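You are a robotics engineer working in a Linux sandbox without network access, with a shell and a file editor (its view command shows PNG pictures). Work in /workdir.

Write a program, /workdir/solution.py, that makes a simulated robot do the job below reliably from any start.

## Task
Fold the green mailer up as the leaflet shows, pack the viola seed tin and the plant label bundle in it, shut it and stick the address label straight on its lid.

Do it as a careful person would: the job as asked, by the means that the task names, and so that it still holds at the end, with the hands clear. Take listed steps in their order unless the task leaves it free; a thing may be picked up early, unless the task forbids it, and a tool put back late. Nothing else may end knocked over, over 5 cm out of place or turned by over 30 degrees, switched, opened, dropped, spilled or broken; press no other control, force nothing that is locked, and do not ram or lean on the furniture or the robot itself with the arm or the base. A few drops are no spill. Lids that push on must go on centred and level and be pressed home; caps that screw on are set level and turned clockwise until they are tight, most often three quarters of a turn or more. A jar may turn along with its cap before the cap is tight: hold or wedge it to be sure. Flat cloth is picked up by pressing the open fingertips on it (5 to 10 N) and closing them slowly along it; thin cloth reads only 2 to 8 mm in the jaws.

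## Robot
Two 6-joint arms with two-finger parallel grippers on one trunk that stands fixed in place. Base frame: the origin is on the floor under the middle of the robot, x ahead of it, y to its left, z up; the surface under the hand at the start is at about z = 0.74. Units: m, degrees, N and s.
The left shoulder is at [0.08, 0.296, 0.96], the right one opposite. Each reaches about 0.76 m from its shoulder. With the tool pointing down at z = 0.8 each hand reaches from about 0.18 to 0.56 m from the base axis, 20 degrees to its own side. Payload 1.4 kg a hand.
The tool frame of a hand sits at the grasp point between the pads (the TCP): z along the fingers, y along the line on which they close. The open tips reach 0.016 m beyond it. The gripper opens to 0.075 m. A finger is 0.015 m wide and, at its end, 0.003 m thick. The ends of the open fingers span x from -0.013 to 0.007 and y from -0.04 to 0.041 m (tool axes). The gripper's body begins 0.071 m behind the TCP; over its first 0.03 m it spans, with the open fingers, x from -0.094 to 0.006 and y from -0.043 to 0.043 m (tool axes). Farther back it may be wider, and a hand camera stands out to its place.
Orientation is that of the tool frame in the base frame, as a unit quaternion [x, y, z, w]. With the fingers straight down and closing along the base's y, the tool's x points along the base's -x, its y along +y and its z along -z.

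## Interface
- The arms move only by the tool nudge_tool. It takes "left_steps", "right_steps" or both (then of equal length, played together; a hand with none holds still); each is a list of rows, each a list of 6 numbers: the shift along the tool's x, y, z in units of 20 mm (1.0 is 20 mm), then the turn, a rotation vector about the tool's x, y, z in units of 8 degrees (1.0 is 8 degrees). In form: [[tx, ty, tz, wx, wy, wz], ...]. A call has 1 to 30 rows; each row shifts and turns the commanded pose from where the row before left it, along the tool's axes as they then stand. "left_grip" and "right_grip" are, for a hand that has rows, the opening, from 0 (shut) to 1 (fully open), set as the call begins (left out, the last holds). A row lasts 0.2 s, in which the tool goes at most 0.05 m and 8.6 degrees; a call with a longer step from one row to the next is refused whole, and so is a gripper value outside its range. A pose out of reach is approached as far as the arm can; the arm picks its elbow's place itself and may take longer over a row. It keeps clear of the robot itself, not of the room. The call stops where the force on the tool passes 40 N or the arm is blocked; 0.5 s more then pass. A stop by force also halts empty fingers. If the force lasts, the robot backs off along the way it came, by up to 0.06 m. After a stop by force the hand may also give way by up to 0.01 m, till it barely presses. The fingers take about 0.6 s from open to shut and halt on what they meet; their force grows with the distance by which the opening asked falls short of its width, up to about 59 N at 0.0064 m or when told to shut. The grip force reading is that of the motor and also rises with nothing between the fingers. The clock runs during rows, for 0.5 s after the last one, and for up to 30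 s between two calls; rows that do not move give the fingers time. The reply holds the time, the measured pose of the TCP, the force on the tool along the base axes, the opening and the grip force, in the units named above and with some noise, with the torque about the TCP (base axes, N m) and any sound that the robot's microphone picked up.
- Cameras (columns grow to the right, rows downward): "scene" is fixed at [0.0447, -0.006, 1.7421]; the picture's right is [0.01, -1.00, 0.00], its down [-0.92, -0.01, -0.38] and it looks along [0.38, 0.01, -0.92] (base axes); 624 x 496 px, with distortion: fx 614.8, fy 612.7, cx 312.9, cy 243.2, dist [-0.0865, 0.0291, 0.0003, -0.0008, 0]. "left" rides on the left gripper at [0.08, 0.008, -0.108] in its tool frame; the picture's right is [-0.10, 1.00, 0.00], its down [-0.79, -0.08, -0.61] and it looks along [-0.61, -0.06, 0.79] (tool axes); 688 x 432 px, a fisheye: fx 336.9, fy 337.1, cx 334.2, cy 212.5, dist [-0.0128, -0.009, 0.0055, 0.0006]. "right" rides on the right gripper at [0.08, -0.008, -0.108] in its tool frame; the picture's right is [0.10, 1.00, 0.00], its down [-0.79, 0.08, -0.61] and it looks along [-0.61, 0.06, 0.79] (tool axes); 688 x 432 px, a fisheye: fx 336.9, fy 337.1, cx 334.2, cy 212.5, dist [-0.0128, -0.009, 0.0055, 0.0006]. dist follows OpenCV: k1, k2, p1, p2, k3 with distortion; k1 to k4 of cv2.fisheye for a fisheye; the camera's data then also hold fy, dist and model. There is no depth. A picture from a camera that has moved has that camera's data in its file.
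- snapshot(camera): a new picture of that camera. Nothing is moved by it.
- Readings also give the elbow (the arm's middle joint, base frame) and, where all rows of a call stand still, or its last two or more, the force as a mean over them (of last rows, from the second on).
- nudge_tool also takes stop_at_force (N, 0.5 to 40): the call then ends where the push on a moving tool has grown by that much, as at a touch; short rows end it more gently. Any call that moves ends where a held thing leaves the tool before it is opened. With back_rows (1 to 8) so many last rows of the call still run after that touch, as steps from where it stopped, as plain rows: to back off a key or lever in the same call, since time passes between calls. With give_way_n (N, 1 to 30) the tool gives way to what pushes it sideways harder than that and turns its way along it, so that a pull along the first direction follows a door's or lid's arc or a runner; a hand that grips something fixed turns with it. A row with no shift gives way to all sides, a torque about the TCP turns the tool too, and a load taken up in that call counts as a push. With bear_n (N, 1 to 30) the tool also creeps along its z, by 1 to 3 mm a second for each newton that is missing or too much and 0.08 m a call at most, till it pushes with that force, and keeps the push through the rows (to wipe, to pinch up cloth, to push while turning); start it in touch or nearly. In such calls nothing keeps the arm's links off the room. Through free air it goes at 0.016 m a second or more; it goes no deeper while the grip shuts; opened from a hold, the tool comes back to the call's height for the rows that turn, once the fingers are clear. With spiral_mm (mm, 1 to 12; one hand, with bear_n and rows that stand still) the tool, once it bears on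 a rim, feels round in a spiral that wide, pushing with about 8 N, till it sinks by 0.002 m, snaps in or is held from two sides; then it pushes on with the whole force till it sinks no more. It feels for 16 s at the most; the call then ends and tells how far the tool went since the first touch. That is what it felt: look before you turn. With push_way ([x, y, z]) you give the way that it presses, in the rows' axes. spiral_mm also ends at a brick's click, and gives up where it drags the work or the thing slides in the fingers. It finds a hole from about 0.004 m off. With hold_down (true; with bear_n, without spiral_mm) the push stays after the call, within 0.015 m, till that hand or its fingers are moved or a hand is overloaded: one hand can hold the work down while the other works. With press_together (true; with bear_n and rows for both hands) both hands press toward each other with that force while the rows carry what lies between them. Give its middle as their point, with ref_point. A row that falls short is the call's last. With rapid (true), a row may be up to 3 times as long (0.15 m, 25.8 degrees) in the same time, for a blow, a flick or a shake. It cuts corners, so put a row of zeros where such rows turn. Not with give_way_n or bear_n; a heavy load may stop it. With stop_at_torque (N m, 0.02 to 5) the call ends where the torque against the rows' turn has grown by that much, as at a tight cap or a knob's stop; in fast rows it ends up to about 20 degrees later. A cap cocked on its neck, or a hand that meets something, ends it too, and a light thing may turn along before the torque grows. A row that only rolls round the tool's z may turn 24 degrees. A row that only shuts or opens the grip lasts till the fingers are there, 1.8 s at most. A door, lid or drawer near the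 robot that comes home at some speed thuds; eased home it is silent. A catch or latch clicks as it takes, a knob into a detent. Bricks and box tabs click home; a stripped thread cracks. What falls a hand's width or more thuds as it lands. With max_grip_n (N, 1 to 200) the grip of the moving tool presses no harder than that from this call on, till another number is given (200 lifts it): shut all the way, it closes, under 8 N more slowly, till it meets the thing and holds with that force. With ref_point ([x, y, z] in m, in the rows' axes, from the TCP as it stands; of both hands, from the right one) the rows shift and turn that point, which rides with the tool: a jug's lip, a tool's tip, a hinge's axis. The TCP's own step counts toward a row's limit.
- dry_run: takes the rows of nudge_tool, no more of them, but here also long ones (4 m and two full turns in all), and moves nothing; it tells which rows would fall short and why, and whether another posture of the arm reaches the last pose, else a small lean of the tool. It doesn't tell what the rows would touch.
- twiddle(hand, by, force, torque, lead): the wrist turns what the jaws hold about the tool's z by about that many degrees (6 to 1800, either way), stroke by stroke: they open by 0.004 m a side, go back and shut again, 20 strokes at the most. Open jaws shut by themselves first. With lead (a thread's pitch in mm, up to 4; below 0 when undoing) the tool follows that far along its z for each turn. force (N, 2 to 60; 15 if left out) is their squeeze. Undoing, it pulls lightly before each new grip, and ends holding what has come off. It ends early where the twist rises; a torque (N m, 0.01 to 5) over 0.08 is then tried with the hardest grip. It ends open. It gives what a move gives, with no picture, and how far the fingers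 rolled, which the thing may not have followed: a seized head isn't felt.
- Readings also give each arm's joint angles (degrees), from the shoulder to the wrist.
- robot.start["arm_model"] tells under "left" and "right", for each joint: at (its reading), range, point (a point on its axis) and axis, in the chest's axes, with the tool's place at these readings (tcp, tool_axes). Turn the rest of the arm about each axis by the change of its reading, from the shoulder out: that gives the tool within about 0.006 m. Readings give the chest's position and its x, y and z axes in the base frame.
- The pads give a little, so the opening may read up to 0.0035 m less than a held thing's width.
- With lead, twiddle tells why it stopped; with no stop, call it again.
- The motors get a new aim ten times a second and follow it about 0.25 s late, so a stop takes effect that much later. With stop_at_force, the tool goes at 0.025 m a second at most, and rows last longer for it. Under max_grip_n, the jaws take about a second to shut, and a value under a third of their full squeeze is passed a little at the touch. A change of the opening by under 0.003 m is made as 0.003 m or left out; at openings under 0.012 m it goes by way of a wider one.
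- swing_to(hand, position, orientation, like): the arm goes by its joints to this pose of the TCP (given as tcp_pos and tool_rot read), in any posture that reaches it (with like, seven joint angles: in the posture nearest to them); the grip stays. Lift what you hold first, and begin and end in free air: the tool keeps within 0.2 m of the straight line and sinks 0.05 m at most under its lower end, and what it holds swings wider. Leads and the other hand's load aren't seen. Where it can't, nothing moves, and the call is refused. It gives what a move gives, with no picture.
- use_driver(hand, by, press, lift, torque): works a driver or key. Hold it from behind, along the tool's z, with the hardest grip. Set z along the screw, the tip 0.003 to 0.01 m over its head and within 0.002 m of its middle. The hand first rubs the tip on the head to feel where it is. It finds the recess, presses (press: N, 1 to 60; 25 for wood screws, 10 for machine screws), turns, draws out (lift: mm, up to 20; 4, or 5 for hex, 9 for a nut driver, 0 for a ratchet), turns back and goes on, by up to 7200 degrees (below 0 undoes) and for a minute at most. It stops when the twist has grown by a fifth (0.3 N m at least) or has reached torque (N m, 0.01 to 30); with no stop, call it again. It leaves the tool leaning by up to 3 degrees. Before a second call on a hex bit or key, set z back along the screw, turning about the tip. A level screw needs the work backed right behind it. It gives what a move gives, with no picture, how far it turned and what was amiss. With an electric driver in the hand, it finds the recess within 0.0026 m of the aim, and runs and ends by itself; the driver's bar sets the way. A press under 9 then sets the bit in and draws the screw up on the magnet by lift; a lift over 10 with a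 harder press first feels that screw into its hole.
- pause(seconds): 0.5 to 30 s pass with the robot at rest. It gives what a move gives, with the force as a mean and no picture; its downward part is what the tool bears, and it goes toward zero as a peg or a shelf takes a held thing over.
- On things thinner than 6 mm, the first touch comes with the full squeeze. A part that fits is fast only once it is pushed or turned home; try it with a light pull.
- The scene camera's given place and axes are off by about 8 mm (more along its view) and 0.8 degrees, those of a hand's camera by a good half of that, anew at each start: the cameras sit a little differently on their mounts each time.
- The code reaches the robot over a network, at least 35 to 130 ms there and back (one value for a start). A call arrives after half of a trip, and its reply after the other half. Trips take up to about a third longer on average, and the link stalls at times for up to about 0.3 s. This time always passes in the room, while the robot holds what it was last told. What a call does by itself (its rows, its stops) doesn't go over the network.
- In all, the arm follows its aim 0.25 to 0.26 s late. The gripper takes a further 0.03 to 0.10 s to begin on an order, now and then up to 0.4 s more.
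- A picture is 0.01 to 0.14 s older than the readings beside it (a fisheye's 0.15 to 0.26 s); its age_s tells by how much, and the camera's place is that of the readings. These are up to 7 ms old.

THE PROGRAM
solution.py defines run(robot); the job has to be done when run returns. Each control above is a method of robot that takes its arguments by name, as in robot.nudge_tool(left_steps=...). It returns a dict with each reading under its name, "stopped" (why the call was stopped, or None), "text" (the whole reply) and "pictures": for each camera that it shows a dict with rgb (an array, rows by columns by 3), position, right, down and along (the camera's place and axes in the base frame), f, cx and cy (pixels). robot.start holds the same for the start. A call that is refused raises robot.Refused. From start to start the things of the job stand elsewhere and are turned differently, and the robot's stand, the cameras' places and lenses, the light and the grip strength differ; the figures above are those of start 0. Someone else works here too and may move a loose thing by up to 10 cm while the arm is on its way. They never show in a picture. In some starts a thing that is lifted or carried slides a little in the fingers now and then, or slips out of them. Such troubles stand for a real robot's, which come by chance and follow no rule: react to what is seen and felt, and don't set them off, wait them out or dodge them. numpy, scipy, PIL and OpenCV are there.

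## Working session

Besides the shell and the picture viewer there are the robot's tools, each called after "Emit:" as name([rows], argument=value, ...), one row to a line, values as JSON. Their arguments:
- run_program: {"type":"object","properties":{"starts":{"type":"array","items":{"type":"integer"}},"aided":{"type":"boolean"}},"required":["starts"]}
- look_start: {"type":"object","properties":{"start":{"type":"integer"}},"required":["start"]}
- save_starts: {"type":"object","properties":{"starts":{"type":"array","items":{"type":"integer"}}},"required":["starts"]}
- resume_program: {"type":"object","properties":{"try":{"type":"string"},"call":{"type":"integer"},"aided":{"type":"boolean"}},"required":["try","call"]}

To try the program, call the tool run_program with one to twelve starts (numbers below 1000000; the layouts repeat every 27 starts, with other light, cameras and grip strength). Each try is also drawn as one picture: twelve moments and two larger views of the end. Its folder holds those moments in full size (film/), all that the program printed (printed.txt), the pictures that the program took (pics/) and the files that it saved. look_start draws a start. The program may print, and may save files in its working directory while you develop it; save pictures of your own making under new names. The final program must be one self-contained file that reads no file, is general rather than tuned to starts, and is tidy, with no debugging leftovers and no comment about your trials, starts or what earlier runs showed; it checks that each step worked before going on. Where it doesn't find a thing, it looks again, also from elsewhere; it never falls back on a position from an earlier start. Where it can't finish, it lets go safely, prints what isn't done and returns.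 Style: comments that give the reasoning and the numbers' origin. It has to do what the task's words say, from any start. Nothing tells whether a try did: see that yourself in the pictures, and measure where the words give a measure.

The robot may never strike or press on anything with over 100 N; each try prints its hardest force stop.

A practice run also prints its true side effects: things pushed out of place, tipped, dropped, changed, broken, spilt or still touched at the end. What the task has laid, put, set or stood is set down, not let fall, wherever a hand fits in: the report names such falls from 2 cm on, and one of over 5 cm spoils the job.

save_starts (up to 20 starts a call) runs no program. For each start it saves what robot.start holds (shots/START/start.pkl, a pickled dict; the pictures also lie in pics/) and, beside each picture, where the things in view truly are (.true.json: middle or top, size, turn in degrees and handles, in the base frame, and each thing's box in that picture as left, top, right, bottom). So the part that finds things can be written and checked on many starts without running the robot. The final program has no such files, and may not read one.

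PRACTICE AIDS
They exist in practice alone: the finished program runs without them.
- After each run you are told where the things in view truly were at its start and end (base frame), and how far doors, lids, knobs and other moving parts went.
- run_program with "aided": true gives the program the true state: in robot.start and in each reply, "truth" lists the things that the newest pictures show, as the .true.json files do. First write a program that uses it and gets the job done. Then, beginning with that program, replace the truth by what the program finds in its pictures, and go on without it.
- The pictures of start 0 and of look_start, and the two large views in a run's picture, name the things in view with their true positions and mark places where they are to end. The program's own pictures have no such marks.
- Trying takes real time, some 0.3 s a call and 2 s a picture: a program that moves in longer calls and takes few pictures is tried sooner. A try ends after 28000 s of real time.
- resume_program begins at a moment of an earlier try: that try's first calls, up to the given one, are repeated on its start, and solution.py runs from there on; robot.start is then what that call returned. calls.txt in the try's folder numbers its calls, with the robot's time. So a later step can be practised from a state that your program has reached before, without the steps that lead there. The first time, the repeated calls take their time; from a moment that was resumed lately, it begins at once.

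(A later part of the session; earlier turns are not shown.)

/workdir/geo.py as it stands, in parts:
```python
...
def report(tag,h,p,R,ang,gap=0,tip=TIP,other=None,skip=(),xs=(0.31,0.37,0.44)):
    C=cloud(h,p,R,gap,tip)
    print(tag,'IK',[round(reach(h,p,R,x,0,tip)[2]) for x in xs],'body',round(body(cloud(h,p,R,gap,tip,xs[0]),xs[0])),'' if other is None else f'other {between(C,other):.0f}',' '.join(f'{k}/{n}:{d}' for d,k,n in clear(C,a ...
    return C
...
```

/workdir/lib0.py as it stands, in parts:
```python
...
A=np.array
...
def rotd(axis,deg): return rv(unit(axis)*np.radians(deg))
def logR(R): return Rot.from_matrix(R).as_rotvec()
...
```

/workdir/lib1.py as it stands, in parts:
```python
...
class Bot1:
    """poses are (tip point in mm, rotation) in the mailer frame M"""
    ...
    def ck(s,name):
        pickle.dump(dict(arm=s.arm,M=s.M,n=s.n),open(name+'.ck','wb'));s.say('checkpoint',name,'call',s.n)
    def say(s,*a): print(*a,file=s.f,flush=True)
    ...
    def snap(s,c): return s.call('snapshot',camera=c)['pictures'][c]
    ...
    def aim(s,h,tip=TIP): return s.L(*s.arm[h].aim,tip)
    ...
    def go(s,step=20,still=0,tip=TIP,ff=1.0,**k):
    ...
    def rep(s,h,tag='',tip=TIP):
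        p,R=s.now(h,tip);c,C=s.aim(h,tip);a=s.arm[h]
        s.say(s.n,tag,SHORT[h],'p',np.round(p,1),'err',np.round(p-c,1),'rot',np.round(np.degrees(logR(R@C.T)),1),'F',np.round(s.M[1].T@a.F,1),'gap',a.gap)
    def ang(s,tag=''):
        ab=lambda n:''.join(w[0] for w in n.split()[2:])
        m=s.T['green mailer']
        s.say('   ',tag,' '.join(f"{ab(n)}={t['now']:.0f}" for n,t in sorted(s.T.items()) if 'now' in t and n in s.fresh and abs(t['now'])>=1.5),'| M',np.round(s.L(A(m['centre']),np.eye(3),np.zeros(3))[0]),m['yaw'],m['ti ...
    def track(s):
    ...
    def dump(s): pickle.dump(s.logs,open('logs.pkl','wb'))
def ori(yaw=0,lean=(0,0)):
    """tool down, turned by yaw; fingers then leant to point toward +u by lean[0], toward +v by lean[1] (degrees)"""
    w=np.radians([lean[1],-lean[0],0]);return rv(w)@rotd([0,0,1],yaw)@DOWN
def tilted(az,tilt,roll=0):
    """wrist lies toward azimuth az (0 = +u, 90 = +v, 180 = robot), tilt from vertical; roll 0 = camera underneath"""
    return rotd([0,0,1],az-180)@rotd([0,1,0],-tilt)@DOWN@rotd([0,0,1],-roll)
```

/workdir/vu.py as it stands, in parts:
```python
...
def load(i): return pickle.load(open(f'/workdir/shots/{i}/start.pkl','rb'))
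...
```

```bash
cd /workdir; cat lib1.py; cat box.py; cat geo.py; cat exp/e16.py; cat show.py; cat last.sh
```

```text
from lib0 import *
import copy
np.set_printoptions(suppress=True,linewidth=200,precision=2)
TIP=A([-0.003,0,0.016])
def fric(T,q):
    p,R,J,P=T.fk(q,True);g=sum(np.cross(x-P[1],[0,0,-9.8])@J[3:,1] for x in(P[2],P[3],p-0.1*R[:,2]-0.044*R[:,0]))
    return np.radians([0.29,0.125*abs(g),0.62,0.68,0.56,0.45])
KP=A([75,75,75,19,12,9.])*0.85
SHORT={'left':'L','right':'R'}
def calibrated(K,x):
    T=copy.deepcopy(K);Rb=rv(x[15:18]);o=K.pt[0]
    T.q0=K.q0-x[:6];T.pt=(K.pt-o)@Rb.T+o+x[12:15];T.ax=K.ax@Rb.T;T.p0=Rb@(K.p0-o)+o+x[12:15];T.R0=Rb@K.R0
    return T
class Arm:
    def __init__(s,name,model,x):
        s.name=name;s.K=Kin(model);s.T=calibrated(s.K,x);s.x=x;s.dir=np.zeros(6)
    def read(s,r):
        s.rp=A(r[s.name+'_tcp_pos']);s.rR=Rot.from_quat(r[s.name+'_tool_rot']).as_matrix()
        s.q=s.K.ik(s.rp,s.rR,np.radians(A(r[s.name+'_joint angles'])[JJ]))[0]
        s.p,s.R=s.T.fk(s.q);s.F=A(r[s.name+'_force']);s.gap=r[s.name+'_finger_gap']
class Bot1:
    """poses are (tip point in mm, rotation) in the mailer frame M"""
    def __init__(s,robot,start=18,ck=None):
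        s.robot=robot;s.logs=[];s.n=0;s.T={};s.f=open('log.txt','w');s.r=robot.start
        if ck:
            d=pickle.load(open(ck,'rb'));s.arm=d['arm'];s.M=d['M'];s.n=d['n']
        else:
            C=pickle.load(open(f'/workdir/v/C{start}.pkl','rb'))
            s.arm={h:Arm(h,robot.start['arm_model'][h],C[h]) for h in C}
            for a in s.arm.values(): a.read(s.r);a.cmd=(a.rp,a.rR);a.qt=a.q.copy();a.aim=(a.p,a.R)
            s.M=(A([0.361,0.026,0.740]),rotd([0,0,1],10.25))
        s.upd(s.r)
    def ck(s,name):
        pickle.dump(dict(arm=s.arm,M=s.M,n=s.n),open(name+'.ck','wb'));s.say('checkpoint',name,'call',s.n)
    def say(s,*a): print(*a,file=s.f,flush=True)
    def upd(s,r):
        if 'truth' in r:
            s.fresh={t['name'] for t in r['truth']}
            for t in r['truth']: s.T[t['name']]=t
    def call(s,name,**k):
        r=getattr(s.robot,name)(**k);s.n+=1;s.upd(r)
        if 'left_tcp_pos' in r:
            s.r=r
            for a in s.arm.values(): a.read(r)
            for l in r['text'].split('\n'):
                if any(w in l for w in('sound','hear','reach','short','stopped','click','leant','thud')): s.say('  !',s.n,l[:260])
        s.logs.append((name,k,r,{h:a.cmd for h,a in s.arm.items()},s.r));return r
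    def snap(s,c): return s.call('snapshot',camera=c)['pictures'][c]
    def W(s,p,R,tip=TIP):
        R=s.M[1]@R;return s.M[0]+s.M[1]@(A(p,float)/1000)-R@tip,R
    def L(s,p,R,tip=TIP): return s.M[1].T@(p+R@tip-s.M[0])*1000,s.M[1].T@R
    def now(s,h,tip=TIP): return s.L(s.arm[h].p,s.arm[h].R,tip)
    def aim(s,h,tip=TIP): return s.L(*s.arm[h].aim,tip)
    def swing(s,h,p,R,tip=TIP):
        a=s.arm[h];a.aim=s.W(p,R,tip);q,e=a.T.ik(*a.aim,a.q)
        if e>1e-3: s.say('unreachable',h,p,e)
        a.cmd=a.K.fk(q);a.qt=q;a.dir[:]=0;a.push=np.zeros(3)
        return s.call('swing_to',hand=h,position=a.cmd[0].tolist(),orientation=Rot.from_matrix(a.cmd[1]).as_quat().tolist())
    def plan(s,h,path,step,tip,ff):
        a=s.arm[h];out=[];p0,R0=s.aim(h,tip);F0=getattr(a,'push',np.zeros(3))
        for w in path:
            w=tuple(w)+(None,)*3
            p1=p0 if w[0] is None else A(w[0],float);R1=R0 if w[1] is None else w[1];F1=F0 if w[2] is None else A(w[2],float)*np.ones(3)
            v=logR(R0.T@R1);n=w[3] or max(1,int(np.ceil(max(np.linalg.norm(p1-p0)/step,np.degrees(np.linalg.norm(v))/6,np.linalg.norm(F1-F0)/5)-1e-9)))
            for i in range(1,n+1):
                a.aim=s.W(p0+(p1-p0)*i/n,R0@rv(v*i/n),tip);q,e=a.T.ik(*a.aim,a.qt,margin=0.02)
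                if e>2e-3: s.say('  unreachable',h,p1,round(e,4),np.degrees(q))
                a.dir=np.clip(a.dir+(q-a.qt)/np.radians(0.15),-1,1);a.qt=q
                F=s.M[1]@(F0+(F1-F0)*i/n);_,R,J,_=a.T.fk(q,True);tau=J.T@np.r_[F,np.cross(R@tip,F)]
                out.append(a.K.fk(np.clip(q+ff*fric(a.T,q)*a.dir+tau/KP,a.K.lim[:,0]+0.01,a.K.lim[:,1]-0.01)))
            p0,R0,F0=p1,R1,F1
        a.push=F0
        return out
    def go(s,step=20,still=0,tip=TIP,ff=1.0,**k):
        P={h:s.plan(h,k.pop(h),step,tip,ff) for h in('left','right') if h in k}
        n=max(len(p) for p in P.values());rows={h:[] for h in P}
        for i in range(n):
            tg={h:(P[h][min(i,len(P[h])-1)] if P[h] else s.arm[h].cmd) for h in P}
            m=max(int(max(np.linalg.norm(tg[h][0]-s.arm[h].cmd[0])/0.049,np.degrees(np.linalg.norm(logR(s.arm[h].cmd[1].T@tg[h][1])))/8.5))+1 for h in P)
            for h in P:
                p,R=s.arm[h].cmd;w=logR(R.T@tg[h][1])/m;d=(tg[h][0]-p)/m
                for j in range(m): rows[h].append(np.r_[R.T@d/0.02,np.degrees(w)/8].tolist());R=R@rv(w)
                s.arm[h].cmd=tg[h]
        for h in P: rows[h]+=[[0]*6]*still
        n=len(rows[h])
        for i in range(0,n,30):
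            r=s.call('nudge_tool',**k,**{h+'_steps':rows[h][i:i+30] for h in P})
            if r['stopped'] or 'out of reach' in r['text']:
                for h in P:
                    a=s.arm[h]
                    if not r['stopped']:
                        try: s.call('swing_to',hand=h,position=a.rp.tolist(),orientation=Rot.from_matrix(a.rR).as_quat().tolist())
                        except Exception as e: s.say('refused',str(e)[:80])
                    a.cmd=(a.rp,a.rR);a.aim=(a.p,a.R);a.qt=a.q.copy();a.push=np.zeros(3);a.dir[:]=0
                break
        return r
    def rep(s,h,tag='',tip=TIP):
        p,R=s.now(h,tip);c,C=s.aim(h,tip);a=s.arm[h]
        s.say(s.n,tag,SHORT[h],'p',np.round(p,1),'err',np.round(p-c,1),'rot',np.round(np.degrees(logR(R@C.T)),1),'F',np.round(s.M[1].T@a.F,1),'gap',a.gap)
    def ang(s,tag=''):
        ab=lambda n:''.join(w[0] for w in n.split()[2:])
        m=s.T['green mailer']
        s.say('   ',tag,' '.join(f"{ab(n)}={t['now']:.0f}" for n,t in sorted(s.T.items()) if 'now' in t and n in s.fresh and abs(t['now'])>=1.5),'| M',np.round(s.L(A(m['centre']),np.eye(3),np.zeros(3))[0]),m['yaw'],m['tilt'],'' if 'green mailer' in s.fresh else 'stale')
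    def track(s):
        # refit the mailer frame from the true middles of its panels
        import box
        an=box.angles(s);P=[];Q=[]
        for n,t in s.T.items():
            if n in s.fresh and n.startswith('green mailer') and 'inside' not in n and 'centre' in t:
                k=''.join(w[0] for w in n.split()[2:])
                if k in box.MID: P.append(box.pt(k or None,an,*box.MID[k])[:2]);Q.append(A(t['centre'][:2])*1000)
        if len(P)<3: return s.say('cannot track')
        P=A(P);Q=A(Q);a=P-P.mean(0);c=Q-Q.mean(0);th=np.arctan2((a[:,0]*c[:,1]-a[:,1]*c[:,0]).sum(),(a*c).sum());R=rotd([0,0,1],np.degrees(th))
        o=Q.mean(0)-R[:2,:2]@P.mean(0);keep={h:s.arm[h].aim for h in s.arm}
        s.M=(A([*(o/1000),0.740]),R);s.say('   track',np.round(o,1),round(np.degrees(th),1),'res',round(np.abs(P@R[:2,:2].T+o-Q).max(),1),len(P))
    def dump(s): pickle.dump(s.logs,open('logs.pkl','wb'))
def ori(yaw=0,lean=(0,0)):
    """tool down, turned by yaw; fingers then leant to point toward +u by lean[0], toward +v by lean[1] (degrees)"""
    w=np.radians([lean[1],-lean[0],0]);return rv(w)@rotd([0,0,1],yaw)@DOWN
def tilted(az,tilt,roll=0):
    """wrist lies toward azimuth az (0 = +u, 90 = +v, 180 = robot), tilt from vertical; roll 0 = camera underneath"""
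    return rotd([0,0,1],az-180)@rotd([0,1,0],-tilt)@DOWN@rotd([0,0,1],-roll)
from lib0 import *
# panel: parent, hinge point, direction in which the panel leaves the hinge
PAN={'fw':(None,(-53.5,0),(-1,0)),'bw':(None,(53.5,0),(1,0)),'l':('bw',(114.2,0),(1,0)),'tf':('l',(218.2,0),(1,0))}
for c,g in(('l',1),('r',-1)):
    PAN[c+'fe']=('fw',(0,90*g),(0,g));PAN[c+'be']=('bw',(0,90*g),(0,g));PAN[c+'lw']=('l',(0,81.7*g),(0,g))
    PAN[c+'ow']=(None,(0,93.3*g),(0,g));PAN[c+'wt']=(c+'ow',(0,154.3*g),(0,g));PAN[c+'iw']=(c+'wt',(0,161.2*g),(0,g))
def panel(n,ang):
    if n is None: return np.zeros(3),np.eye(3)
    par,h,d=PAN[n];t,R=panel(par,ang);h=A([*h,1.4]);Q=rotd([d[1],-d[0],0],ang.get(n,0))
    return t+R@(h-Q@h),R@Q
def pt(n,ang,u,v,z=1.4):
    t,R=panel(n,ang);return t+R@A([u,v,z])
def angles(b): return {''.join(w[0] for w in n.split()[2:]):t['now'] for n,t in b.T.items() if 'now' in t}
MID={'':(0,0),'fw':(-83.8,0),'bw':(83.8,0),'l':(166.2,0),'tf':(245.3,0)}
for c,g in(('l',1),('r',-1)):
    for k,(u,v) in dict(fe=(-83.6,114),be=(83.6,114),lw=(166.2,107.7),ow=(0,123.8),wt=(0,157.7),iw=(0,191)).items(): MID[c+k]=(u,g*v)
from lib1 import *
from box import *
POLY={None:[(-53.5,-93.3),(53.5,-93.3),(53.5,93.3),(-53.5,93.3)],'fw':[(-113.5,-90),(-53.5,-90),(-53.5,90),(-113.5,90)],'bw':[(53.5,-90),(114.2,-90),(114.2,90),(53.5,90)],
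 'l':[(114.2,-81.7),(218.2,-81.7),(218.2,81.7),(114.2,81.7)],'tf':[(218.2,-77),(254,-77),(267,-72),(272.4,-58),(272.4,58),(267,72),(254,77),(218.2,77)]}
for c,g in(('l',1),('r',-1)):
    H=dict(fe=[(-56,90),(-111.5,90),(-110,114),(-95.5,138),(-56,138)],be=[(56,90),(111.5,90),(110,114),(95.5,138),(56,138)],lw=[(117,81.7),(210.5,81.7),(192.5,133.7),(160,133.7),(141.5,120.5),(125,103.5),(117.5,90)],
      ow=[(-54.7,93.3),(54.7,93.3),(54.7,154.3),(-54.7,154.3)],wt=[(-50.3,154.3),(50.3,154.3),(50.3,161.2),(-50.3,161.2)],iw=[(-50.3,161.2),(50.3,161.2),(47.5,219),(-47.5,219)])
    for k,P in H.items(): POLY[c+k]=[(u,g*v) for u,v in P]
def grid(xs,ys,zs): return np.stack(np.meshgrid(xs,ys,zs,indexing='ij'),-1).reshape(-1,3)
ls=np.linspace
def handpts(gap):
    F=[]
    for d in ls(0,87,13):
        for sg in(1,-1):
            for x in ls(5,-10-65*d/87,2+int(d/10)):
                for t in(0,3+(min(22,43-gap/2+8)-3)*d/87): F.append([x,sg*(gap/2+t),16-d,0])
    F=A(F);out={'tip':F[F[:,2]>0],'finger':F[F[:,2]<=0]}
    out['body']=np.c_[grid(ls(-94,6,9),ls(-45,45,9),[-71,-86,-101,-115]),np.zeros(324)]
    out['wrist']=A([[-44,0,z,32] for z in(-130,-150,-170,-190)],float)
    out['cam']=A([[88,0,-118,25]]+[[x,0,-120,7] for x in(10,25,40,55)],float)
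    return out
def pdist(P,poly):
    poly=A(poly,float);a=poly;d=np.roll(poly,-1,0)-a
    t=np.clip(((P[:,None,:2]-a)*d).sum(2)/(d*d).sum(1),0,1);e=np.linalg.norm(P[:,None,:2]-a-t[...,None]*d,axis=2).min(1)
    c=d[:,0]*(P[:,None,1]-a[:,1])-d[:,1]*(P[:,None,0]-a[:,0]);e[(c>=0).all(1)|(c<=0).all(1)]=0
    return np.hypot(e,P[:,2]-1.4)-1.4
S18=pickle.load(open('/workdir/shots/18/start.pkl','rb'));KK={h:Kin(S18['arm_model'][h]) for h in('left','right')}
def reach(h,p,R,x=0.36,y=0,tip=TIP,yaw=0):
    K=KK[h];Z=rotd([0,0,1],yaw);R=Z@R;P=A([x,y,0.74])+Z@A(p)/1000-R@tip
    w=P-0.17*R[:,2]-0.044*R[:,0];az=np.arctan2(w[1]-K.pt[0][1],w[0]-0.06);best=None
    for j7 in(0,1.3,-1.3):
        q,e=K.ik(P,R,A([-az,0.6,1.7,0.3,1.57,j7]),it=40)
        if best is None or e<best[1]-1e-4: best=(q,e)
        if e<1e-4: break
    q,e=best;lo=K.lim[:,0].copy();lo[2]=np.radians(22)
    return q,e,np.degrees(np.minimum(q-lo,K.lim[:,1]-q)).min() if e<1e-3 else -e*1000
def cloud(h,p,R,gap=0,tip=TIP,x=0.36):
    o=A(p,float)-R@tip*1000;out={k:np.c_[P[:,:3]@R.T+o,P[:,3]] for k,P in handpts(gap).items()}
    q,e,m=reach(h,p,R,x,0,tip);Pj=(KK[h].fk(q,True)[3]-[x,0,0.74])*1000
    if e<1e-3: out['arm']=A([[*(Pj[i]+(Pj[i+1]-Pj[i])*t),36] for i in(2,3) for t in ls(0,1,8)])
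    return out
def clear(C,ang,skip=(),lim=8,table=True):
    res=[]
    for n,poly in POLY.items():
        t,R=panel(n,ang)
        if abs(R[2,2])>0.999 and abs(t[2])<0.5: continue
        for k,P in C.items():
            if (k,n) in skip or n in skip: continue
            d=(pdist((P[:,:3]-t)@R,poly)-P[:,3]).min()
            if d<lim: res.append((round(float(d)),k,n))
    if table:
        for k,P in C.items():
            d=(P[:,2]-P[:,3]).min()-3
            if k not in('tip','finger') and d<lim: res.append((round(float(d)),k,'table'))
    return sorted(res)
def between(C,D):
    a=np.vstack(list(C.values()));b=np.vstack(list(D.values()))
    from scipy.spatial.distance import cdist
    return (cdist(a[:,:3],b[:,:3])-a[:,3,None]-b[None,:,3]).min()
def body(C,x=0.36):
    P=np.vstack([v for k,v in C.items()]);X=P[:,0]+x*1000;Z=P[:,2]+740
    return (np.hypot(np.maximum(X-110,0),np.maximum(Z-915,0))-P[:,3]).min()
def report(tag,h,p,R,ang,gap=0,tip=TIP,other=None,skip=(),xs=(0.31,0.37,0.44)):
    C=cloud(h,p,R,gap,tip)
    print(tag,'IK',[round(reach(h,p,R,x,0,tip)[2]) for x in xs],'body',round(body(cloud(h,p,R,gap,tip,xs[0]),xs[0])),'' if other is None else f'other {between(C,other):.0f}',' '.join(f'{k}/{n}:{d}' for d,k,n in clear(C,ang,skip)))
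    return C
def tilted(az,tilt,roll=0):
    """wrist lies toward azimuth az (0 = +u, 90 = +v, 180 = robot), tilt from vertical; roll 0 = camera underneath"""
    return rotd([0,0,1],az-180)@rotd([0,1,0],-tilt)@DOWN@rotd([0,0,1],-roll)
import sys; sys.path.insert(0,'/workdir')
from lib1 import *
from box import *
def run(robot):
    b=Bot1(robot,ck='/workdir/v/d18.ck')
    b.go(right=[(None,None,0),([10,-45,25],),([0,-45,25],tilted(190,44,80)),([0,-45,4],),(None,None,[0,0,-17])]);b.rep('right')
    def grasp(al,back=0,f=0,lid=-3):
        an={'bw':al,'l':lid};t,R=panel('l',an);d=unit([-0.1,0.8,0.6]);a=np.radians(al)
        an['llw']=np.degrees(np.arctan2(d@R[:,2],d[1]));t,R=panel('llw',an)
        return pt('llw',an,170,102)+back*d,frame(-d,y=-R[:,2]),f*3.3*A([-np.sin(a),0,np.cos(a)])
    p,R,_=grasp(8,45)
    b.go(left=[(p+[0,20,30],R),(p,)],left_grip=0.35)
    b.go(left=[grasp(9)],still=1,step=10);b.rep('left')
    b.go(left=[(None,)],left_grip=0,max_grip_n=22,still=5);b.rep('left');b.ang()
    a0=9
    for a in (40,70,90,110,125,135):
        b.go(left=[grasp(x,0,1) for x in np.linspace(a0,a,6)[1:]],step=10,still=1);b.rep('left',a);b.snap('scene');b.ang();a0=a
    b.call('pause',seconds=20);b.ang();b.rep('right')
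    b.go(left=[grasp(x,0,(x-80)/55) for x in np.linspace(a0,80,8)]);b.ang()
    b.go(left=[(None,),(None,),grasp(80,60)],left_grip=0.6);b.snap('scene');b.ang();b.track();b.ck('e')
    b.dump()
from dev import *
import subprocess
run=subprocess.check_output('sh last.sh',shell=True,text=True).strip().split('/')[-1]
cam=sys.argv[1] if len(sys.argv)>1 else 'scene';sel=slice(*[int(x) if x else None for x in sys.argv[2].split(':')]) if len(sys.argv)>2 else slice(None)
P=[p for p in pics(run) if cam=='all' or p[1]==cam or (cam=='hand' and p[1]!='scene')][sel];ims=[]
for n,c,k,r in P:
    im=k['rgb'][90:400,110:460] if c=='scene' else cv2.resize(k['rgb'],None,fx=0.72,fy=0.72,interpolation=cv2.INTER_AREA)
    im=(255*(im/255.)**0.7).astype(np.uint8);cv2.putText(im,f'{n}',(2,14),0,0.5,(255,0,0));ims.append(im)
save(tile(ims,min(len(ims),4 if cam=='scene' else 3)))
ls -d /workdir/runs/* | sort | tail -${1:-1} | head -1
```

View /workdir/start0/pics/000_scene.png

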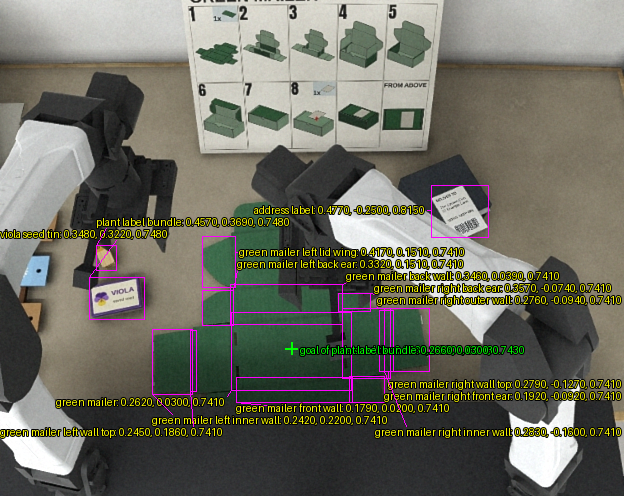

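```bash
cd /workdir; cat dev.py; cat vu.py; cat exp/e7.py; cat exp/e13.py; ls v; ls runs; cat fit0.py
```

```text
import sys; sys.path.insert(0,'/workdir')
from lib0 import *
def pics(run):
    L=pickle.load(open(f'/workdir/runs/{run}/logs.pkl','rb')); out=[]
    for i,l in enumerate(L):
        if l[0]=='snapshot':
            c=l[1]['camera']; out.append((i+1,c,l[2]['pictures'][c],l[4]))
    return out
def rect(cam,T,ur=(-0.14,0.30),vr=(-0.25,0.25),res=0.0004,z=0.003):
    u=np.arange(ur[1],ur[0],-res);v=np.arange(vr[1],vr[0],-res)
    U,V=np.meshgrid(u,v,indexing='ij');P=np.stack([U.ravel(),V.ravel(),np.full(U.size,z)],1)@T[1].T+T[0]
    px=project(cam,P).astype(np.float32).reshape(*U.shape,2)
    return cv2.remap(cam['rgb'],px[...,0],px[...,1],cv2.INTER_CUBIC)
def save(im,f='/workdir/v/a.png'): cv2.imwrite(f,im[...,::-1])
def tile(ims,cols):
    h=max(i.shape[0] for i in ims);w=max(i.shape[1] for i in ims)
    ims=[np.pad(i,((0,h-i.shape[0]),(0,w-i.shape[1]),(0,0))) for i in ims]
    while len(ims)%cols: ims.append(np.zeros((h,w,3),np.uint8))
    return np.vstack([np.hstack(ims[i:i+cols]) for i in range(0,len(ims),cols)])
import pickle, json, numpy as np, cv2
from PIL import Image
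def proj(cam,P):
    P=np.atleast_2d(P)-cam['position']
    x=P@cam['right'];y=P@cam['down'];z=P@cam['along']
    d=cam.get('dist',[0]*5)
    if cam.get('model')=='fisheye':
        r=np.hypot(x,y)+1e-12;th=np.arctan2(r,z)
        td=th*(1+d[0]*th**2+d[1]*th**4+d[2]*th**6+d[3]*th**8)
        u,v=x/r*td,y/r*td
    else:
        a,b=x/z,y/z;r2=a*a+b*b;k=1+d[0]*r2+d[1]*r2**2+d[4]*r2**3
        u=a*k+2*d[2]*a*b+d[3]*(r2+2*a*a);v=b*k+d[2]*(r2+2*b*b)+2*d[3]*a*b
    return np.stack([cam['f']*u+cam['cx'],cam.get('fy',cam['f'])*v+cam['cy']],-1)
def load(i): return pickle.load(open(f'/workdir/shots/{i}/start.pkl','rb'))
def truth(i):
    seen={}
    for c in ['scene','right','left']:
        for o in json.load(open(f'/workdir/shots/{i}/pics/000_{c}.true.json'))['things']: seen.setdefault(o['name'],o)
    return seen
import sys; sys.path.insert(0,'/workdir')
from lib1 import *
from box import *
def run(robot):
    b=Bot1(robot)
    b.swing('left',[170,150,90],ori(0,(15,-12)));b.swing('right',[100,-30,90],ori(90,(20,25)))
    b.go(right=[([100,-30,15],),([100,-30,2],),(None,None,[0,0,-14])],right_grip=0,still=1);b.rep('right')
    b.snap('left')
    f=A([0.002,0.0375,0.016])
    b.go(left=[([175,148,20],),([175,148,-1],None,[0,0,-1]),([175,134,-1],None,[0,-7,-2],4)],tip=f);b.rep('left',tip=f);b.ang()
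    for a in (10,20,30,40,50):
        t=np.radians(a);p=pt('llw',{'llw':a},175,134,0)
        b.go(left=[(p,None,7*A([0,-np.cos(t),-np.sin(t)])+3*A([0,-np.sin(t),np.cos(t)]))],tip=f);b.rep('left',a,tip=f);b.ang()
    b.go(left=[(b.now('left',f)[0]+[0,20,10],None,0),([175,160,80],)],tip=f);b.ang('released')
    b.go(right=[(None,None,0),([100,-30,20],),([20,-20,20],ori(90,(20,25))),([20,-20,2],),(None,None,[0,0,-18])],still=1);b.rep('right')
    b.snap('scene');b.ang();b.ck('b')
    b.dump()
import sys; sys.path.insert(0,'/workdir')
from lib1 import *
from box import *
def run(robot):
    b=Bot1(robot,ck='/workdir/v/b18.ck')
    b.track()
    b.go(right=[(None,None,0),([20,-20,20],),([125,-35,20],ori(90,(20,35))),([125,-35,2],),(None,None,[0,0,-8])]);b.rep('right')
    b.go(left=[([175,150,40],ori(0,(15,-25)))],left_grip=0,still=2)
    b.go(left=[([175,150,3],)])
    P=lambda a,r=36:pt('llw',{'llw':a},175,81.7+r,-3)
    b.go(left=[(P(10),),(P(30),),(P(50),)]+[(P(a),ori(0,(15,np.interp(a,[40,120],[-25,-12])))) for a in np.linspace(50,180,8)],step=10,still=2);b.rep('left');b.ang()
    b.go(left=[(P(a),) for a in np.linspace(180,80,5)]+[([175,110,80],ori(0,(15,-5)))])
    b.go(right=[(None,None,0),([125,-35,20],),([-30,-40,20],ori(90,(15,20))),([-30,-40,2],),(None,None,[0,0,-14])]);b.rep('right')
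    b.snap('scene');b.ang();b.track();w=angles(b)['llw']
    def grasp(al,lam,back=0):
        an={'bw':al,'l':lam-al,'llw':w};t,R=panel('llw',an)
        Rt=R@frame([np.sin(np.radians(15)),-np.cos(np.radians(15)),0],y=[0,0,-1])
        return pt('llw',an,170,104)-back*Rt[:,2],Rt
    b.go(left=[grasp(0,0,50),grasp(0,0)],left_grip=0.4,still=1);b.rep('left')
    b.go(left=[(None,)],left_grip=0,still=5);b.rep('left');b.ang();b.ck('c')
    for al,lam in((15,10),(30,15),(50,20),(70,25),(90,30),(110,33),(130,36),(150,40)):
        b.go(left=[grasp(al,lam)],step=8,still=1);b.rep('left',al);b.snap('scene');b.ang()
    b.call('pause',seconds=10)
    b.go(left=[grasp(al,lam) for al,lam in((130,36),(110,35),(90,35))],step=8)
    b.go(left=[(None,),grasp(90,35,60)],left_grip=1,still=1);b.snap('scene');b.ang()
    b.dump()
C18.pkl
a.png
a18.ck
b18.ck
cal18.pkl
d18.ck
e18.ck
003_start0
004_start0
005_start18
006_start18
007_start18
008_start18
009_start18
010_start18
011_start18
012_start18
013_start18
014_start0
014_start18
014_start27
015_start18
016_start18
017_start18
018_start18
019_start18
from dev import *
from scipy.ndimage import map_coordinates, gaussian_filter
HALF=A([(272.4,0),(272.4,58),(267,72),(254,77.2),(218,77.2),(218,83),(210.5,83),(192.5,133.7),(160,133.7),(141.5,120.5),(125,103.5),(117.5,90),(111.5,90),(110,114),(95.5,138),(56,138),(54.7,138),(54.7,154),(50.3,154),(50.3,161),(47.5,219),(-47.5,219),(-50.3,161),(-50.3,154),(-54.7,154),(-54.7,138),(-56,138),(-95.5,138),(-110,114),(-111.5,90),(-113.5,90),(-113.5,12)])/1000
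def samples(half,step=0.004):
    P=[];N=[]
    for sg in (1,-1):
        for a,b in zip(half[:-1],half[1:]):
            d=b-a;L=np.linalg.norm(d)
            if L<0.008: continue
            n=A([d[1],-d[0]])/L
            for t in np.arange(0.003,L-0.002,step):
                p=a+d*t/L;P.append([p[0],sg*p[1],0.0025]);N.append([n[0],sg*n[1],0])
    return A(P),A(N)
def green(rgb):
    f=gaussian_filter(rgb.astype(np.float32),(0.6,0.6,0))
    return (f[...,1]-f[...,0])/(f[...,1]+f[...,0]+8)
def moved(cam,x,c0):
    R=rv(x[3:]);c=dict(cam)
    c['position']=c0+R@(cam['position']-c0)+x[:3]
    for k in('right','down','along'): c[k]=R@cam[k]
    return c
def fit(cam,T,half=HALF,radii=(40,30,20,12,8,5,3,3)):
    G=green(cam['rgb']);V=cam['rgb'].astype(np.float32).mean(2)
    P,N=samples(half);P=P@T[1].T+T[0];N=N@T[1].T
    c0=cam['position'].copy();x=np.zeros(6)
    for it,rad in enumerate(radii):
        c=moved(cam,x,c0);px=project(c,P);n=project(c,P+0.001*N)-px
        t=project(c,P+0.001*np.cross([0,0,1],N))-px;t/=np.linalg.norm(t,axis=1)[:,None]
        n=n-t*(n*t).sum(1)[:,None];n/=np.linalg.norm(n,axis=1)[:,None]
        s=np.arange(-rad-4,rad+4.1,0.5);q=px[:,None]+n[:,None]*s[None,:,None]
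        g=map_coordinates(G,[q[...,1],q[...,0]],order=1,cval=np.nan);v=map_coordinates(V,[q[...,1],q[...,0]],order=1,cval=0)
        d=g[:,:-4]-g[:,4:];d=np.nan_to_num(d)[:,6:-6];ss=s[8:-8]
        k=np.argmax(d*(1-0.3*np.abs(ss)/rad),1);i=np.arange(len(k))
        ok=(d[i,k]>0.08)&(v[i,k+16]>v[i,k]*1.15)&(g[i,k+16]<-0.03)
        km=np.clip(k,2,d.shape[1]-3);w=np.stack([d[i,km+j] for j in range(-2,3)],1).clip(1e-6)**2
        off=ss[km]+(w@np.arange(-2,3))/w.sum(1)*0.5
        J=np.stack([((project(moved(cam,x+1e-5*e,c0),P)-px)*n).sum(1)/1e-5 for e in np.eye(6)],1)
        dx=np.zeros(6);pr=np.diag(1/A([.02,.02,.02,.08,.08,.08])**2)*(1+rad**2/4)
        for _ in range(8):
            r=off-J@dx;W=ok/(1+(r/(rad/5+0.2))**2)
            dx=np.linalg.solve(J.T@(J*W[:,None])+pr,J.T@(W*off)-pr@x)
        x+=dx
    return moved(cam,x,c0),x,ok.sum(),np.median(np.abs(r[ok]))
if __name__=='__main__':
    Pc=pics('004_start0');T=(A([0.262,0.030,0.740]),rotd([0,0,1],6.3));acc=[]
    for n,h,cam,r in Pc:
        c,x,k,e=fit(cam,T)
        if h!='scene':
            p=A(r[h+'_tcp_pos']);dp=x[:3]+(rv(x[3:])-np.eye(3))@(p-cam['position'])
            print(n,h,k,round(e,2),'cam',np.round(x[:3]*1000,1),'rot',np.round(np.degrees(x[3:]),1),'tcp',np.round(dp*1000,1),np.round(r[h+'_joint angles']))
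        im=rect(c,T,ur=(-0.125,0.285),vr=(-0.235,0.235),res=0.0003).astype(np.float32)
        im[im.sum(2)<20]=np.nan
        g=green(np.nan_to_num(im));bad=(np.abs(g+0.0)<0.035)&(np.nan_to_num(im).mean(2)<90);bad=cv2.morphologyEx(bad.astype(np.uint8),cv2.MORPH_OPEN,np.ones((15,15)))>0
        im[bad]=np.nan;acc.append(im[:,:im.shape[1]//2]);acc.append(im[:,::-1][:,:im.shape[1]//2])
    m=np.nan_to_num(np.nanmedian(acc,0));m=(m*1.5).clip(0,255).astype(np.uint8).copy()
    for u in range(-120,290,20):
        y=int((285-u)/0.3);cv2.line(m,(0,y),(12,y),(255,0,0));cv2.putText(m,str(u),(14,y+4),0,0.4,(0,0,0))
    for v in range(0,240,20):
        x=int((235-v)/0.3);cv2.line(m,(x,0),(x,12),(255,0,0));cv2.putText(m,str(v),(x-10,24),0,0.4,(0,0,0))
    for p in HALF*1000: cv2.circle(m,(int((235-p[1])/0.3),int((285-p[0])/0.3)),2,(255,0,0),-1)
    save(m)
```

```bash
cd /workdir; cat > exp/e17.py <<'EOF'
import sys; sys.path.insert(0,'/workdir')
from lib1 import *
from box import *
def run(robot):
    b=Bot1(robot,ck='/workdir/v/e18.ck')
    b.go(left=[([120,190,110],),([0,190,120],ori(-45,(10,0)))],max_grip_n=200)
    b.go(right=[(None,None,0),([0,-45,25],),([5,-20,25],tilted(225,25))],right_grip=1)
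    b.go(right=[([5,-20,4],),(None,None,[0,0,-8])]);b.rep('right');b.snap('scene');b.track()
    M0=b.M;p,R=b.aim('right')
    Z=rotd([0,0,1],-11.9);d=M0[1].T@A([25,-25,0])
    b.go(right=[(Z@p+d,Z@R,[0,0,-8],8)],still=1);b.rep('right');b.snap('scene');b.ang();b.track()
    b.go(right=[(None,None,0),(b.aim('right')[0]+[0,0,20],),([10,-45,25],tilted(215,28))],right_grip=0.7)
    b.go(right=[([10,-45,4],),(None,None,[0,0,-17])]);b.rep('right');b.snap('scene');b.track()
    b.ck('f')
    f=A([0.002,0.0375,0.016])
    b.go(left=[([-125,50,60],ori(-90,(14,-10)))],left_grip=1,tip=f)
    b.say(b.aim('left',f))
    b.snap('scene')
    b.dump()
EOF
cp exp/e17.py solution.py
```

```text
(no output)
```

Emit:
resume_program(try="019_start18", call=53, aided=true)

```text
start 18: the program ran to its end; ended at 129 s after 11 calls; force stops 0; side effects: none; picture: runs/020_start18/film.png
truly, at the start (base frame, m): green mailer middle [0.361, 0.026, 0.741], turned -80.0 degrees; viola seed tin middle [0.336, 0.333, 0.748], turned -84.0 degrees; green mailer inside top [0.365, 0.027, 0.743], turned -80.0 degrees; plant label bundle middle [0.573, 0.271, 0.748], turned 88.0 degrees; address label middle [0.583, -0.3, 0.815], turned -84.0 degrees; green mailer left inner wall middle [0.327, 0.214, 0.741], turned to 0.0 degrees (shut 90.0, open 0.0); green mailer left wall top middle [0.333, 0.182, 0.741], turned to 0.0 degrees (shut 90.0, open 0.0); green mailer left outer wall middle [0.339, 0.148, 0.741], turned to -0.0 degrees (shut 90.0, open 0.0); green mailer left front ear middle [0.259, 0.123, 0.741], turned to -0.0 degrees (shut 90.0, open 0.0); green mailer left back ear middle [0.422, 0.152, 0.741], turned to 0.0 degrees (shut 90.0, open 0.0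); green mailer right front ear middle [0.3, -0.1, 0.741], turned to -0.0 degrees (shut 90.0, open 0.0); green mailer front wall middle [0.278, 0.011, 0.741], turned to 0.0 degrees (shut 90.0, open 0.0); green mailer right outer wall middle [0.383, -0.096, 0.741], turned to -0.0 degrees (shut 90.0, open 0.0); green mailer right wall top middle [0.389, -0.129, 0.741], turned to 0.0 degrees (shut 90.0, open 0.0); green mailer right inner wall middle [0.395, -0.162, 0.741], turned to 0.0 degrees (shut 90.0, open 0.0); green mailer left lid wing middle [0.506, 0.158, 0.741], turned to 0.0 degrees (shut 90.0, open 0.0)
truly, at the end (base frame, m): green mailer middle [0.35, 0.027, 0.741], turned -80.0 degrees; viola seed tin middle [0.336, 0.333, 0.748], turned -84.0 degrees; green mailer inside top [0.353, 0.027, 0.743], turned -80.0 degrees; plant label bundle middle [0.573, 0.271, 0.748], turned 88.0 degrees; address label middle [0.583, -0.3, 0.815], turned -84.0 degrees; green mailer right outer wall middle [0.372, -0.095, 0.742], turned to 0.0 degrees (shut 90.0, open 0.0); green mailer back wall middle [0.416, 0.039, 0.769], turned to 62.6 degrees (shut 90.0, open 0.0); green mailer right back ear middle [0.436, -0.073, 0.767], turned to 0.1 degrees (shut 90.0, open 0.0); green mailer left front ear middle [0.248, 0.124, 0.742], turned to 0.3 degrees (shut 90.0, open 0.0); green mailer front wall middle [0.267, 0.012, 0.742], turned to 0.3 degrees (shut 90.0, open 0.0); green mailer right front ear middle [0.289, -0.1, 0.742], turned to 1.3 degrees (shut 90.0, open 0.0); green mailer right wall top middle [0.378, -0.129, 0.742], turned to -0.0 degrees (shut 90.0, open 0.0); green mailer left outer wall middle [0.327, 0.149, 0.742], turned to 0.0 degrees (shut 90.0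, open 0.0); green mailer lid middle [0.453, 0.046, 0.842], turned to 0.1 degrees (shut 90.0, open 0.0); green mailer right inner wall middle [0.384, -0.161, 0.742], turned to -0.0 degrees (shut 90.0, open 0.0); green mailer right lid wing middle [0.472, -0.057, 0.842], turned to 0.1 degrees (shut 90.0, open 0.0)
truly, parts that move: green mailer left inner wall turns from 90 (shut) to 0 (open) degrees: 0 at the start, 0 to 0 on the way, -0 at the end; green mailer left wall top turns from 90 (shut) to 0 (open) degrees: 0 at the start, 0 to 0 on the way, -0 at the end; green mailer left outer wall turns from 90 (shut) to 0 (open) degrees: -0 at the start, -0 to -0 on the way, 0 at the end; green mailer left front ear turns from 90 (shut) to 0 (open) degrees: -0 at the start, -0 to 0.3 on the way, 0.3 at the end; green mailer left back ear turns from 90 (shut) to 0 (open) degrees: 0 at the start, 0 to 0.1 on the way, 0.1 at the end; green mailer right front ear turns from 90 (shut) to 0 (open) degrees: -0 at the start, -0 to 1.5 on the way, 1.3 at the end; green mailer front wall turns from 90 (shut) to 0 (open) degrees: 0 at the start, 0 to 0.3 on the way, 0.3 at the end; green mailer right outer wall turns from 90 (shut) to 0 (open) degrees: -0 at the start, -0 to 1.9 on the way, 0 at the end
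```

```bash
cd /workdir; cat $(sh last.sh)/log.txt; python show.py scene
```

```text
56  R p [  1.9 -21.9   1.8] err [-3.1 -1.9 -2.2] rot [-0.2  0.6 -0.2] F [-1.  -0.1 12.6] gap 0.0745
   track [339.5  35.6] 10.8 res 3.4 12
58  R p [ 37.1 -47.6   4.4] err [-1.9 15.8  0.4] rot [ 2.6 -0.6  1.7] F [0.2 3.7 7.5] gap 0.0741
     bw=63 llw=4 | M [  8. -11.   2.] -80.0 0 
   track [348.7  26.4] 10.4 res 3.6 12
61  R p [  4.  -49.1  -2.7] err [-6.  -4.1 -6.7] rot [-0.7  0.7 -0.3] F [-4.  -3.2 28.4] gap 0.0524
   track [348.7  25.9] 10.4 res 3.4 12
checkpoint f call 62
  ! 63 left hand out of reach, approached as far as the arm can: row 10 (row 10: the arm would meet the robot's body; short by 0.01 m and 2.0 degrees)
  ! 63 stopped in row 10 (left hand): the arm was blocked (arm near the robot's body); the commanded pose is now the measured one
(array([-63.27, 121.26,  80.63]), array([[-0.3 ,  0.93,  0.23],
       [ 0.94,  0.33, -0.09],
       [-0.16,  0.19, -0.97]]))
```

View /workdir/v/a.png

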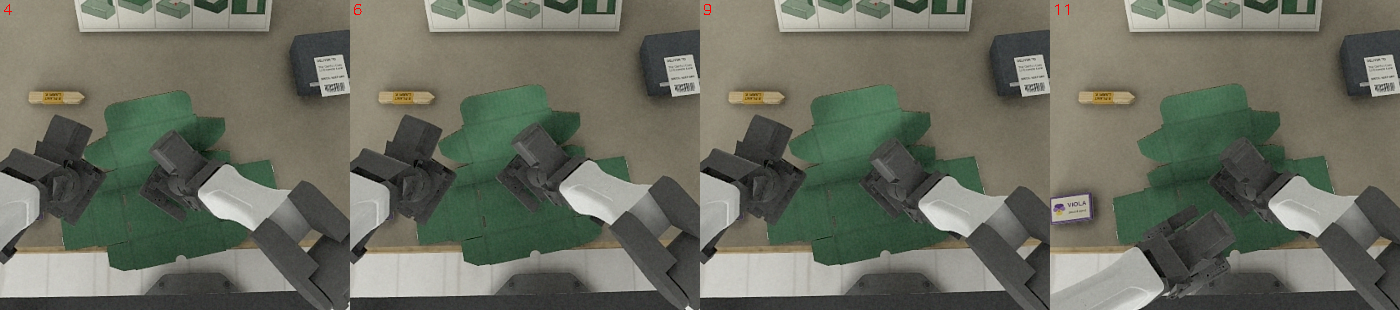

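```bash
cd /workdir; cat > tc.py <<'EOF'
import pickle,sys,glob
run=sys.argv[1];keys=sys.argv[2].split(',')
L=pickle.load(open(glob.glob(f'runs/{run}*')[0]+'/logs.pkl','rb'))
for i,l in enumerate(L):
    r=l[2];d={''.join(w[0] for w in t['name'].split()[2:]):t['now'] for t in r.get('truth',[]) if 'now' in t}
    print(i+1,l[0][:5],l[4].get('clock'),{k:d.get(k) for k in keys})
EOF
python tc.py 019 bw,l,llw | tail -8; python tc.py 020 bw,l,llw
```

```text
13 nudge 83.4 {'bw': 120.6, 'l': 1.2, 'llw': -17.1}
14 snaps 83.4 {'bw': 120.6, 'l': 1.2, 'llw': -17.1}
15 nudge 85.3 {'bw': 122.8, 'l': 5.8, 'llw': -18.8}
16 snaps 85.3 {'bw': 122.8, 'l': 5.8, 'llw': -18.8}
17 pause 106.0 {'bw': 123.7, 'l': 5.8, 'llw': -19.9}
18 nudge 109.6 {'bw': 76.2, 'l': 0.1, 'llw': 13.9}
19 nudge 111.6 {'bw': 69.5, 'l': 0.2, 'llw': 4.6}
20 snaps 111.6 {'bw': 69.5, 'l': 0.2, 'llw': 4.6}
1 nudge 115.2 {'bw': 69.5, 'l': None, 'llw': 4.6}
2 nudge 119.0 {'bw': 66.7, 'l': 0.2, 'llw': 4.4}
3 nudge 120.4 {'bw': 63.8, 'l': 0.1, 'llw': 4.4}
4 snaps 120.4 {'bw': 63.8, 'l': 0.1, 'llw': 4.4}
5 nudge 122.9 {'bw': 62.7, 'l': 0.1, 'llw': 4.3}
6 snaps 122.9 {'bw': 62.7, 'l': 0.1, 'llw': 4.3}
7 nudge 124.7 {'bw': 62.6, 'l': 0.1, 'llw': 4.3}
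8 nudge 126.5 {'bw': 62.6, 'l': None, 'llw': 4.3}
9 snaps 126.5 {'bw': 62.6, 'l': None, 'llw': 4.3}
10 nudge 129.0 {'bw': 62.6, 'l': 0.1, 'llw': None}
11 snaps 129.0 {'bw': 62.6, 'l': 0.1, 'llw': None}
```

```bash
cd /workdir; cat > exp/e17.py <<'EOF'
import sys; sys.path.insert(0,'/workdir')
from lib1 import *
from box import *
def run(robot):
    b=Bot1(robot,ck='/workdir/v/e18.ck')
    b.go(left=[([120,190,110],),([0,190,120],ori(-20,(10,0)))],max_grip_n=200,left_grip=0);b.snap('scene');b.ang()
    b.go(right=[(None,None,0),([0,-45,25],),([0,-130,25],ori(20,(10,0)))]);b.snap('scene');b.ang()
    b.go(left=[([0,130,25],),([0,130,0],)],right=[([0,-130,25],),([0,-130,0],)],still=1);b.rep('left');b.rep('right');b.snap('scene');b.ang();b.track()
    for it in range(2):
        M0=b.M;yaw=np.degrees(logR(M0[1])[2]);Z=rotd([0,0,1],-yaw);d=M0[1].T@(A([0.385,0,0.74])-M0[0])*1000
        b.go(**{h:[(Z@b.aim(h)[0]+d,Z@b.aim(h)[1],0,6)] for h in('left','right')},still=1);b.rep('left');b.rep('right');b.snap('scene');b.ang();b.track()
        break
    b.go(**{h:[(b.aim(h)[0]+[0,0,30],)] for h in('left','right')});b.snap('scene');b.ang();b.track()
    b.ck('f')
    b.dump()
EOF
cp exp/e17.py solution.py
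cat > g3.py <<'EOF'
from geo import *
an={'bw':65}
f=A([0.002,0.0375,0.016])
for hp,hR in (([10,-45,3],tilted(215,28)),([20,-50,3],tilted(270,25,0)),([10,-60,3],tilted(270,25,90)),([10,-60,3],tilted(270,25,-90)),([15,-60,3],tilted(250,30,90))):
    H=report('hold','right',hp,hR,an,gap=50,xs=(0.34,0.385))
for yaw in(-90,-70,0,90):
  for lean in((14,-10),(20,-15)):
    R=ori(yaw,lean)
    report(f'strut {yaw} {lean}','left',[-113.5,40,0],R,an,gap=30,tip=A([0.002,0.015*(1 if yaw<0 else -1),0.016]),other=H,xs=(0.34,0.385))
EOF
python g3.py
```

```text
hold IK [48, 57] body 98  
hold IK [60, 62] body 199  tip/bw:4 finger/bw:7
hold IK [-91, -106] body 149  cam/rlw:-17
hold IK [62, 63] body 124  body/rlw:-1 body/l:0 finger/rbe:5 finger/rlw:8
hold IK [-6, -22] body 124  
strut -90 (14, -10) IK [41, 46] body 25 other 31 
strut -90 (20, -15) IK [34, 37] body 4 other 46 
strut -70 (14, -10) IK [43, 48] body 19 other 16 
strut -70 (20, -15) IK [35, 40] body 9 other 32 
strut 0 (14, -10) IK [35, 42] body -24 other 60 
strut 0 (20, -15) IK [26, 33] body -25 other 70 
strut 90 (14, -10) IK [-104, -75] body 22 other 63 
strut 90 (20, -15) IK [-107, -75] body 3 other 82 
```

Emit:
resume_program(try="019_start18", call=53, aided=true)

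```text
start 18: the program ran to its end; ended at 126 s after 10 calls; force stops 0; side effects: none; picture: runs/021_start18/film.png
truly, at the start (base frame, m): green mailer middle [0.361, 0.026, 0.741], turned -80.0 degrees; viola seed tin middle [0.336, 0.333, 0.748], turned -84.0 degrees; green mailer inside top [0.365, 0.027, 0.743], turned -80.0 degrees; plant label bundle middle [0.573, 0.271, 0.748], turned 88.0 degrees; address label middle [0.583, -0.3, 0.815], turned -84.0 degrees; green mailer left inner wall middle [0.327, 0.214, 0.741], turned to 0.0 degrees (shut 90.0, open 0.0); green mailer left wall top middle [0.333, 0.182, 0.741], turned to 0.0 degrees (shut 90.0, open 0.0); green mailer left outer wall middle [0.339, 0.148, 0.741], turned to -0.0 degrees (shut 90.0, open 0.0); green mailer left front ear middle [0.259, 0.123, 0.741], turned to -0.0 degrees (shut 90.0, open 0.0); green mailer left back ear middle [0.422, 0.152, 0.741], turned to 0.0 degrees (shut 90.0, open 0.0); green mailer right front ear middle [0.3, -0.1, 0.741], turned to -0.0 degrees (shut 90.0, open 0.0); green mailer front wall middle [0.278, 0.011, 0.741], turned to 0.0 degrees (shut 90.0, open 0.0); green mailer right outer wall middle [0.383, -0.096, 0.741], turned to -0.0 degrees (shut 90.0, open 0.0); green mailer right wall top middle [0.389, -0.129, 0.741], turned to 0.0 degrees (shut 90.0, open 0.0); green mailer right inner wall middle [0.395, -0.162, 0.741], turned to 0.0 degrees (shut 90.0, open 0.0); green mailer left lid wing middle [0.506, 0.158, 0.741], turned to 0.0 degrees (shut 90.0, open 0.0)
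truly, at the end (base frame, m): green mailer middle [0.374, 0.018, 0.742], turned -83.0 degrees; viola seed tin middle [0.336, 0.333, 0.748], turned -84.0 degrees; green mailer inside top [0.378, 0.018, 0.743], turned -83.0 degrees; plant label bundle middle [0.573, 0.271, 0.748], turned 88.0 degrees; address label middle [0.583, -0.3, 0.815], turned -84.0 degrees; green mailer right wall top middle [0.394, -0.139, 0.742], turned to 0.4 degrees (shut 90.0, open 0.0); green mailer left outer wall middle [0.359, 0.141, 0.741], turned to -0.0 degrees (shut 90.0, open 0.0); green mailer right outer wall middle [0.39, -0.105, 0.741], turned to -0.0 degrees (shut 90.0, open 0.0); green mailer left back ear middle [0.427, 0.139, 0.767], turned to 0.1 degrees (shut 90.0, open 0.0); green mailer right inner wall middle [0.398, -0.172, 0.742], turned to -0.0 degrees (shut 90.0, open 0.0); green mailer left wall top middle [0.354, 0.174, 0.742], turned to 0.1 degrees (shut 90.0, open 0.0); green mailer right front ear middle [0.307, -0.105, 0.742], turned to 1.3 degrees (shut 90.0, open 0.0); green mailer right back ear middle [0.455, -0.086, 0.767], turned to 0.1 degrees (shut 90.0, open 0.0); green mailer left inner wall middle [0.35, 0.207, 0.742], turned to -0.0 degrees (shut 90.0, open 0.0); green mailer left lid wing middle [0.466, 0.135, 0.842], turned to 2.2 degrees (shut 90.0, open 0.0); green mailer left front ear middle [0.278, 0.12, 0.742], turned to 0.1 degrees (shut 90.0, open 0.0)
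truly, parts that move: green mailer left inner wall turns from 90 (shut) to 0 (open) degrees: 0 at the start, 0 to 0 on the way, -0 at the end; green mailer left wall top turns from 90 (shut) to 0 (open) degrees: 0 at the start, 0 to 0.1 on the way, 0.1 at the end; green mailer left outer wall turns from 90 (shut) to 0 (open) degrees: -0 at the start, -0 to -0 on the way, -0 at the end; green mailer left front ear turns from 90 (shut) to 0 (open) degrees: -0 at the start, -0 to 0.1 on the way, 0.1 at the end; green mailer left back ear turns from 90 (shut) to 0 (open) degrees: 0 at the start, 0 to 0.1 on the way, 0.1 at the end; green mailer right front ear turns from 90 (shut) to 0 (open) degrees: -0 at the start, -0 to 1.4 on the way, 1.3 at the end; green mailer front wall turns from 90 (shut) to 0 (open) degrees: 0 at the start, 0 to 0.1 on the way, 0.1 at the end; green mailer right outer wall turns from 90 (shut) to 0 (open) degrees: -0 at the start, -0 to 0.7 on the way, -0 at the end
```

```bash
cd /workdir; cat $(sh last.sh)/log.txt
```

```text
     bw=70 llw=5 | M [-0.  0.  1.] -78.0 0 
     bw=69 llw=5 | M [1. 1. 1.] -78.0 0 
58  L p [ -2.1 130.6  -1.3] err [-2.1  0.6 -1.3] rot [-0.1  0.  -0.1] F [ 0.2 -0.1  2.8] gap 0.0
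58  R p [  -1.8 -130.8    1.2] err [-1.8 -0.8  1.2] rot [ 0.1  0.5 -0.3] F [-0.8 -0.2  4.6] gap 0.0
     llw=5 | M [1. 1. 1.] -78.0 0 
   track [362.3  31.4] 12.1 res 3.4 13
60  L p [35.5 95.6 -1. ] err [-6.   4.9 -1. ] rot [ 0.9  1.4 -0.3] F [-1.5  0.7  1. ] gap 0.0
60  R p [  -7.6 -159.5    2.6] err [5.6 4.  2.6] rot [ 0.6 -1.4  0. ] F [2.7 1.1 0.3] gap 0.0
     llw=2 | M [  9. -16.   1.] -83.0 0 
   track [374.2  17.6] 7.2 res 2.6 12
     bw=62 llw=2 | M [-0.  0.  2.] -83.0 0 
   track [374.4  17.6] 7.2 res 2.6 13
checkpoint f call 63
```

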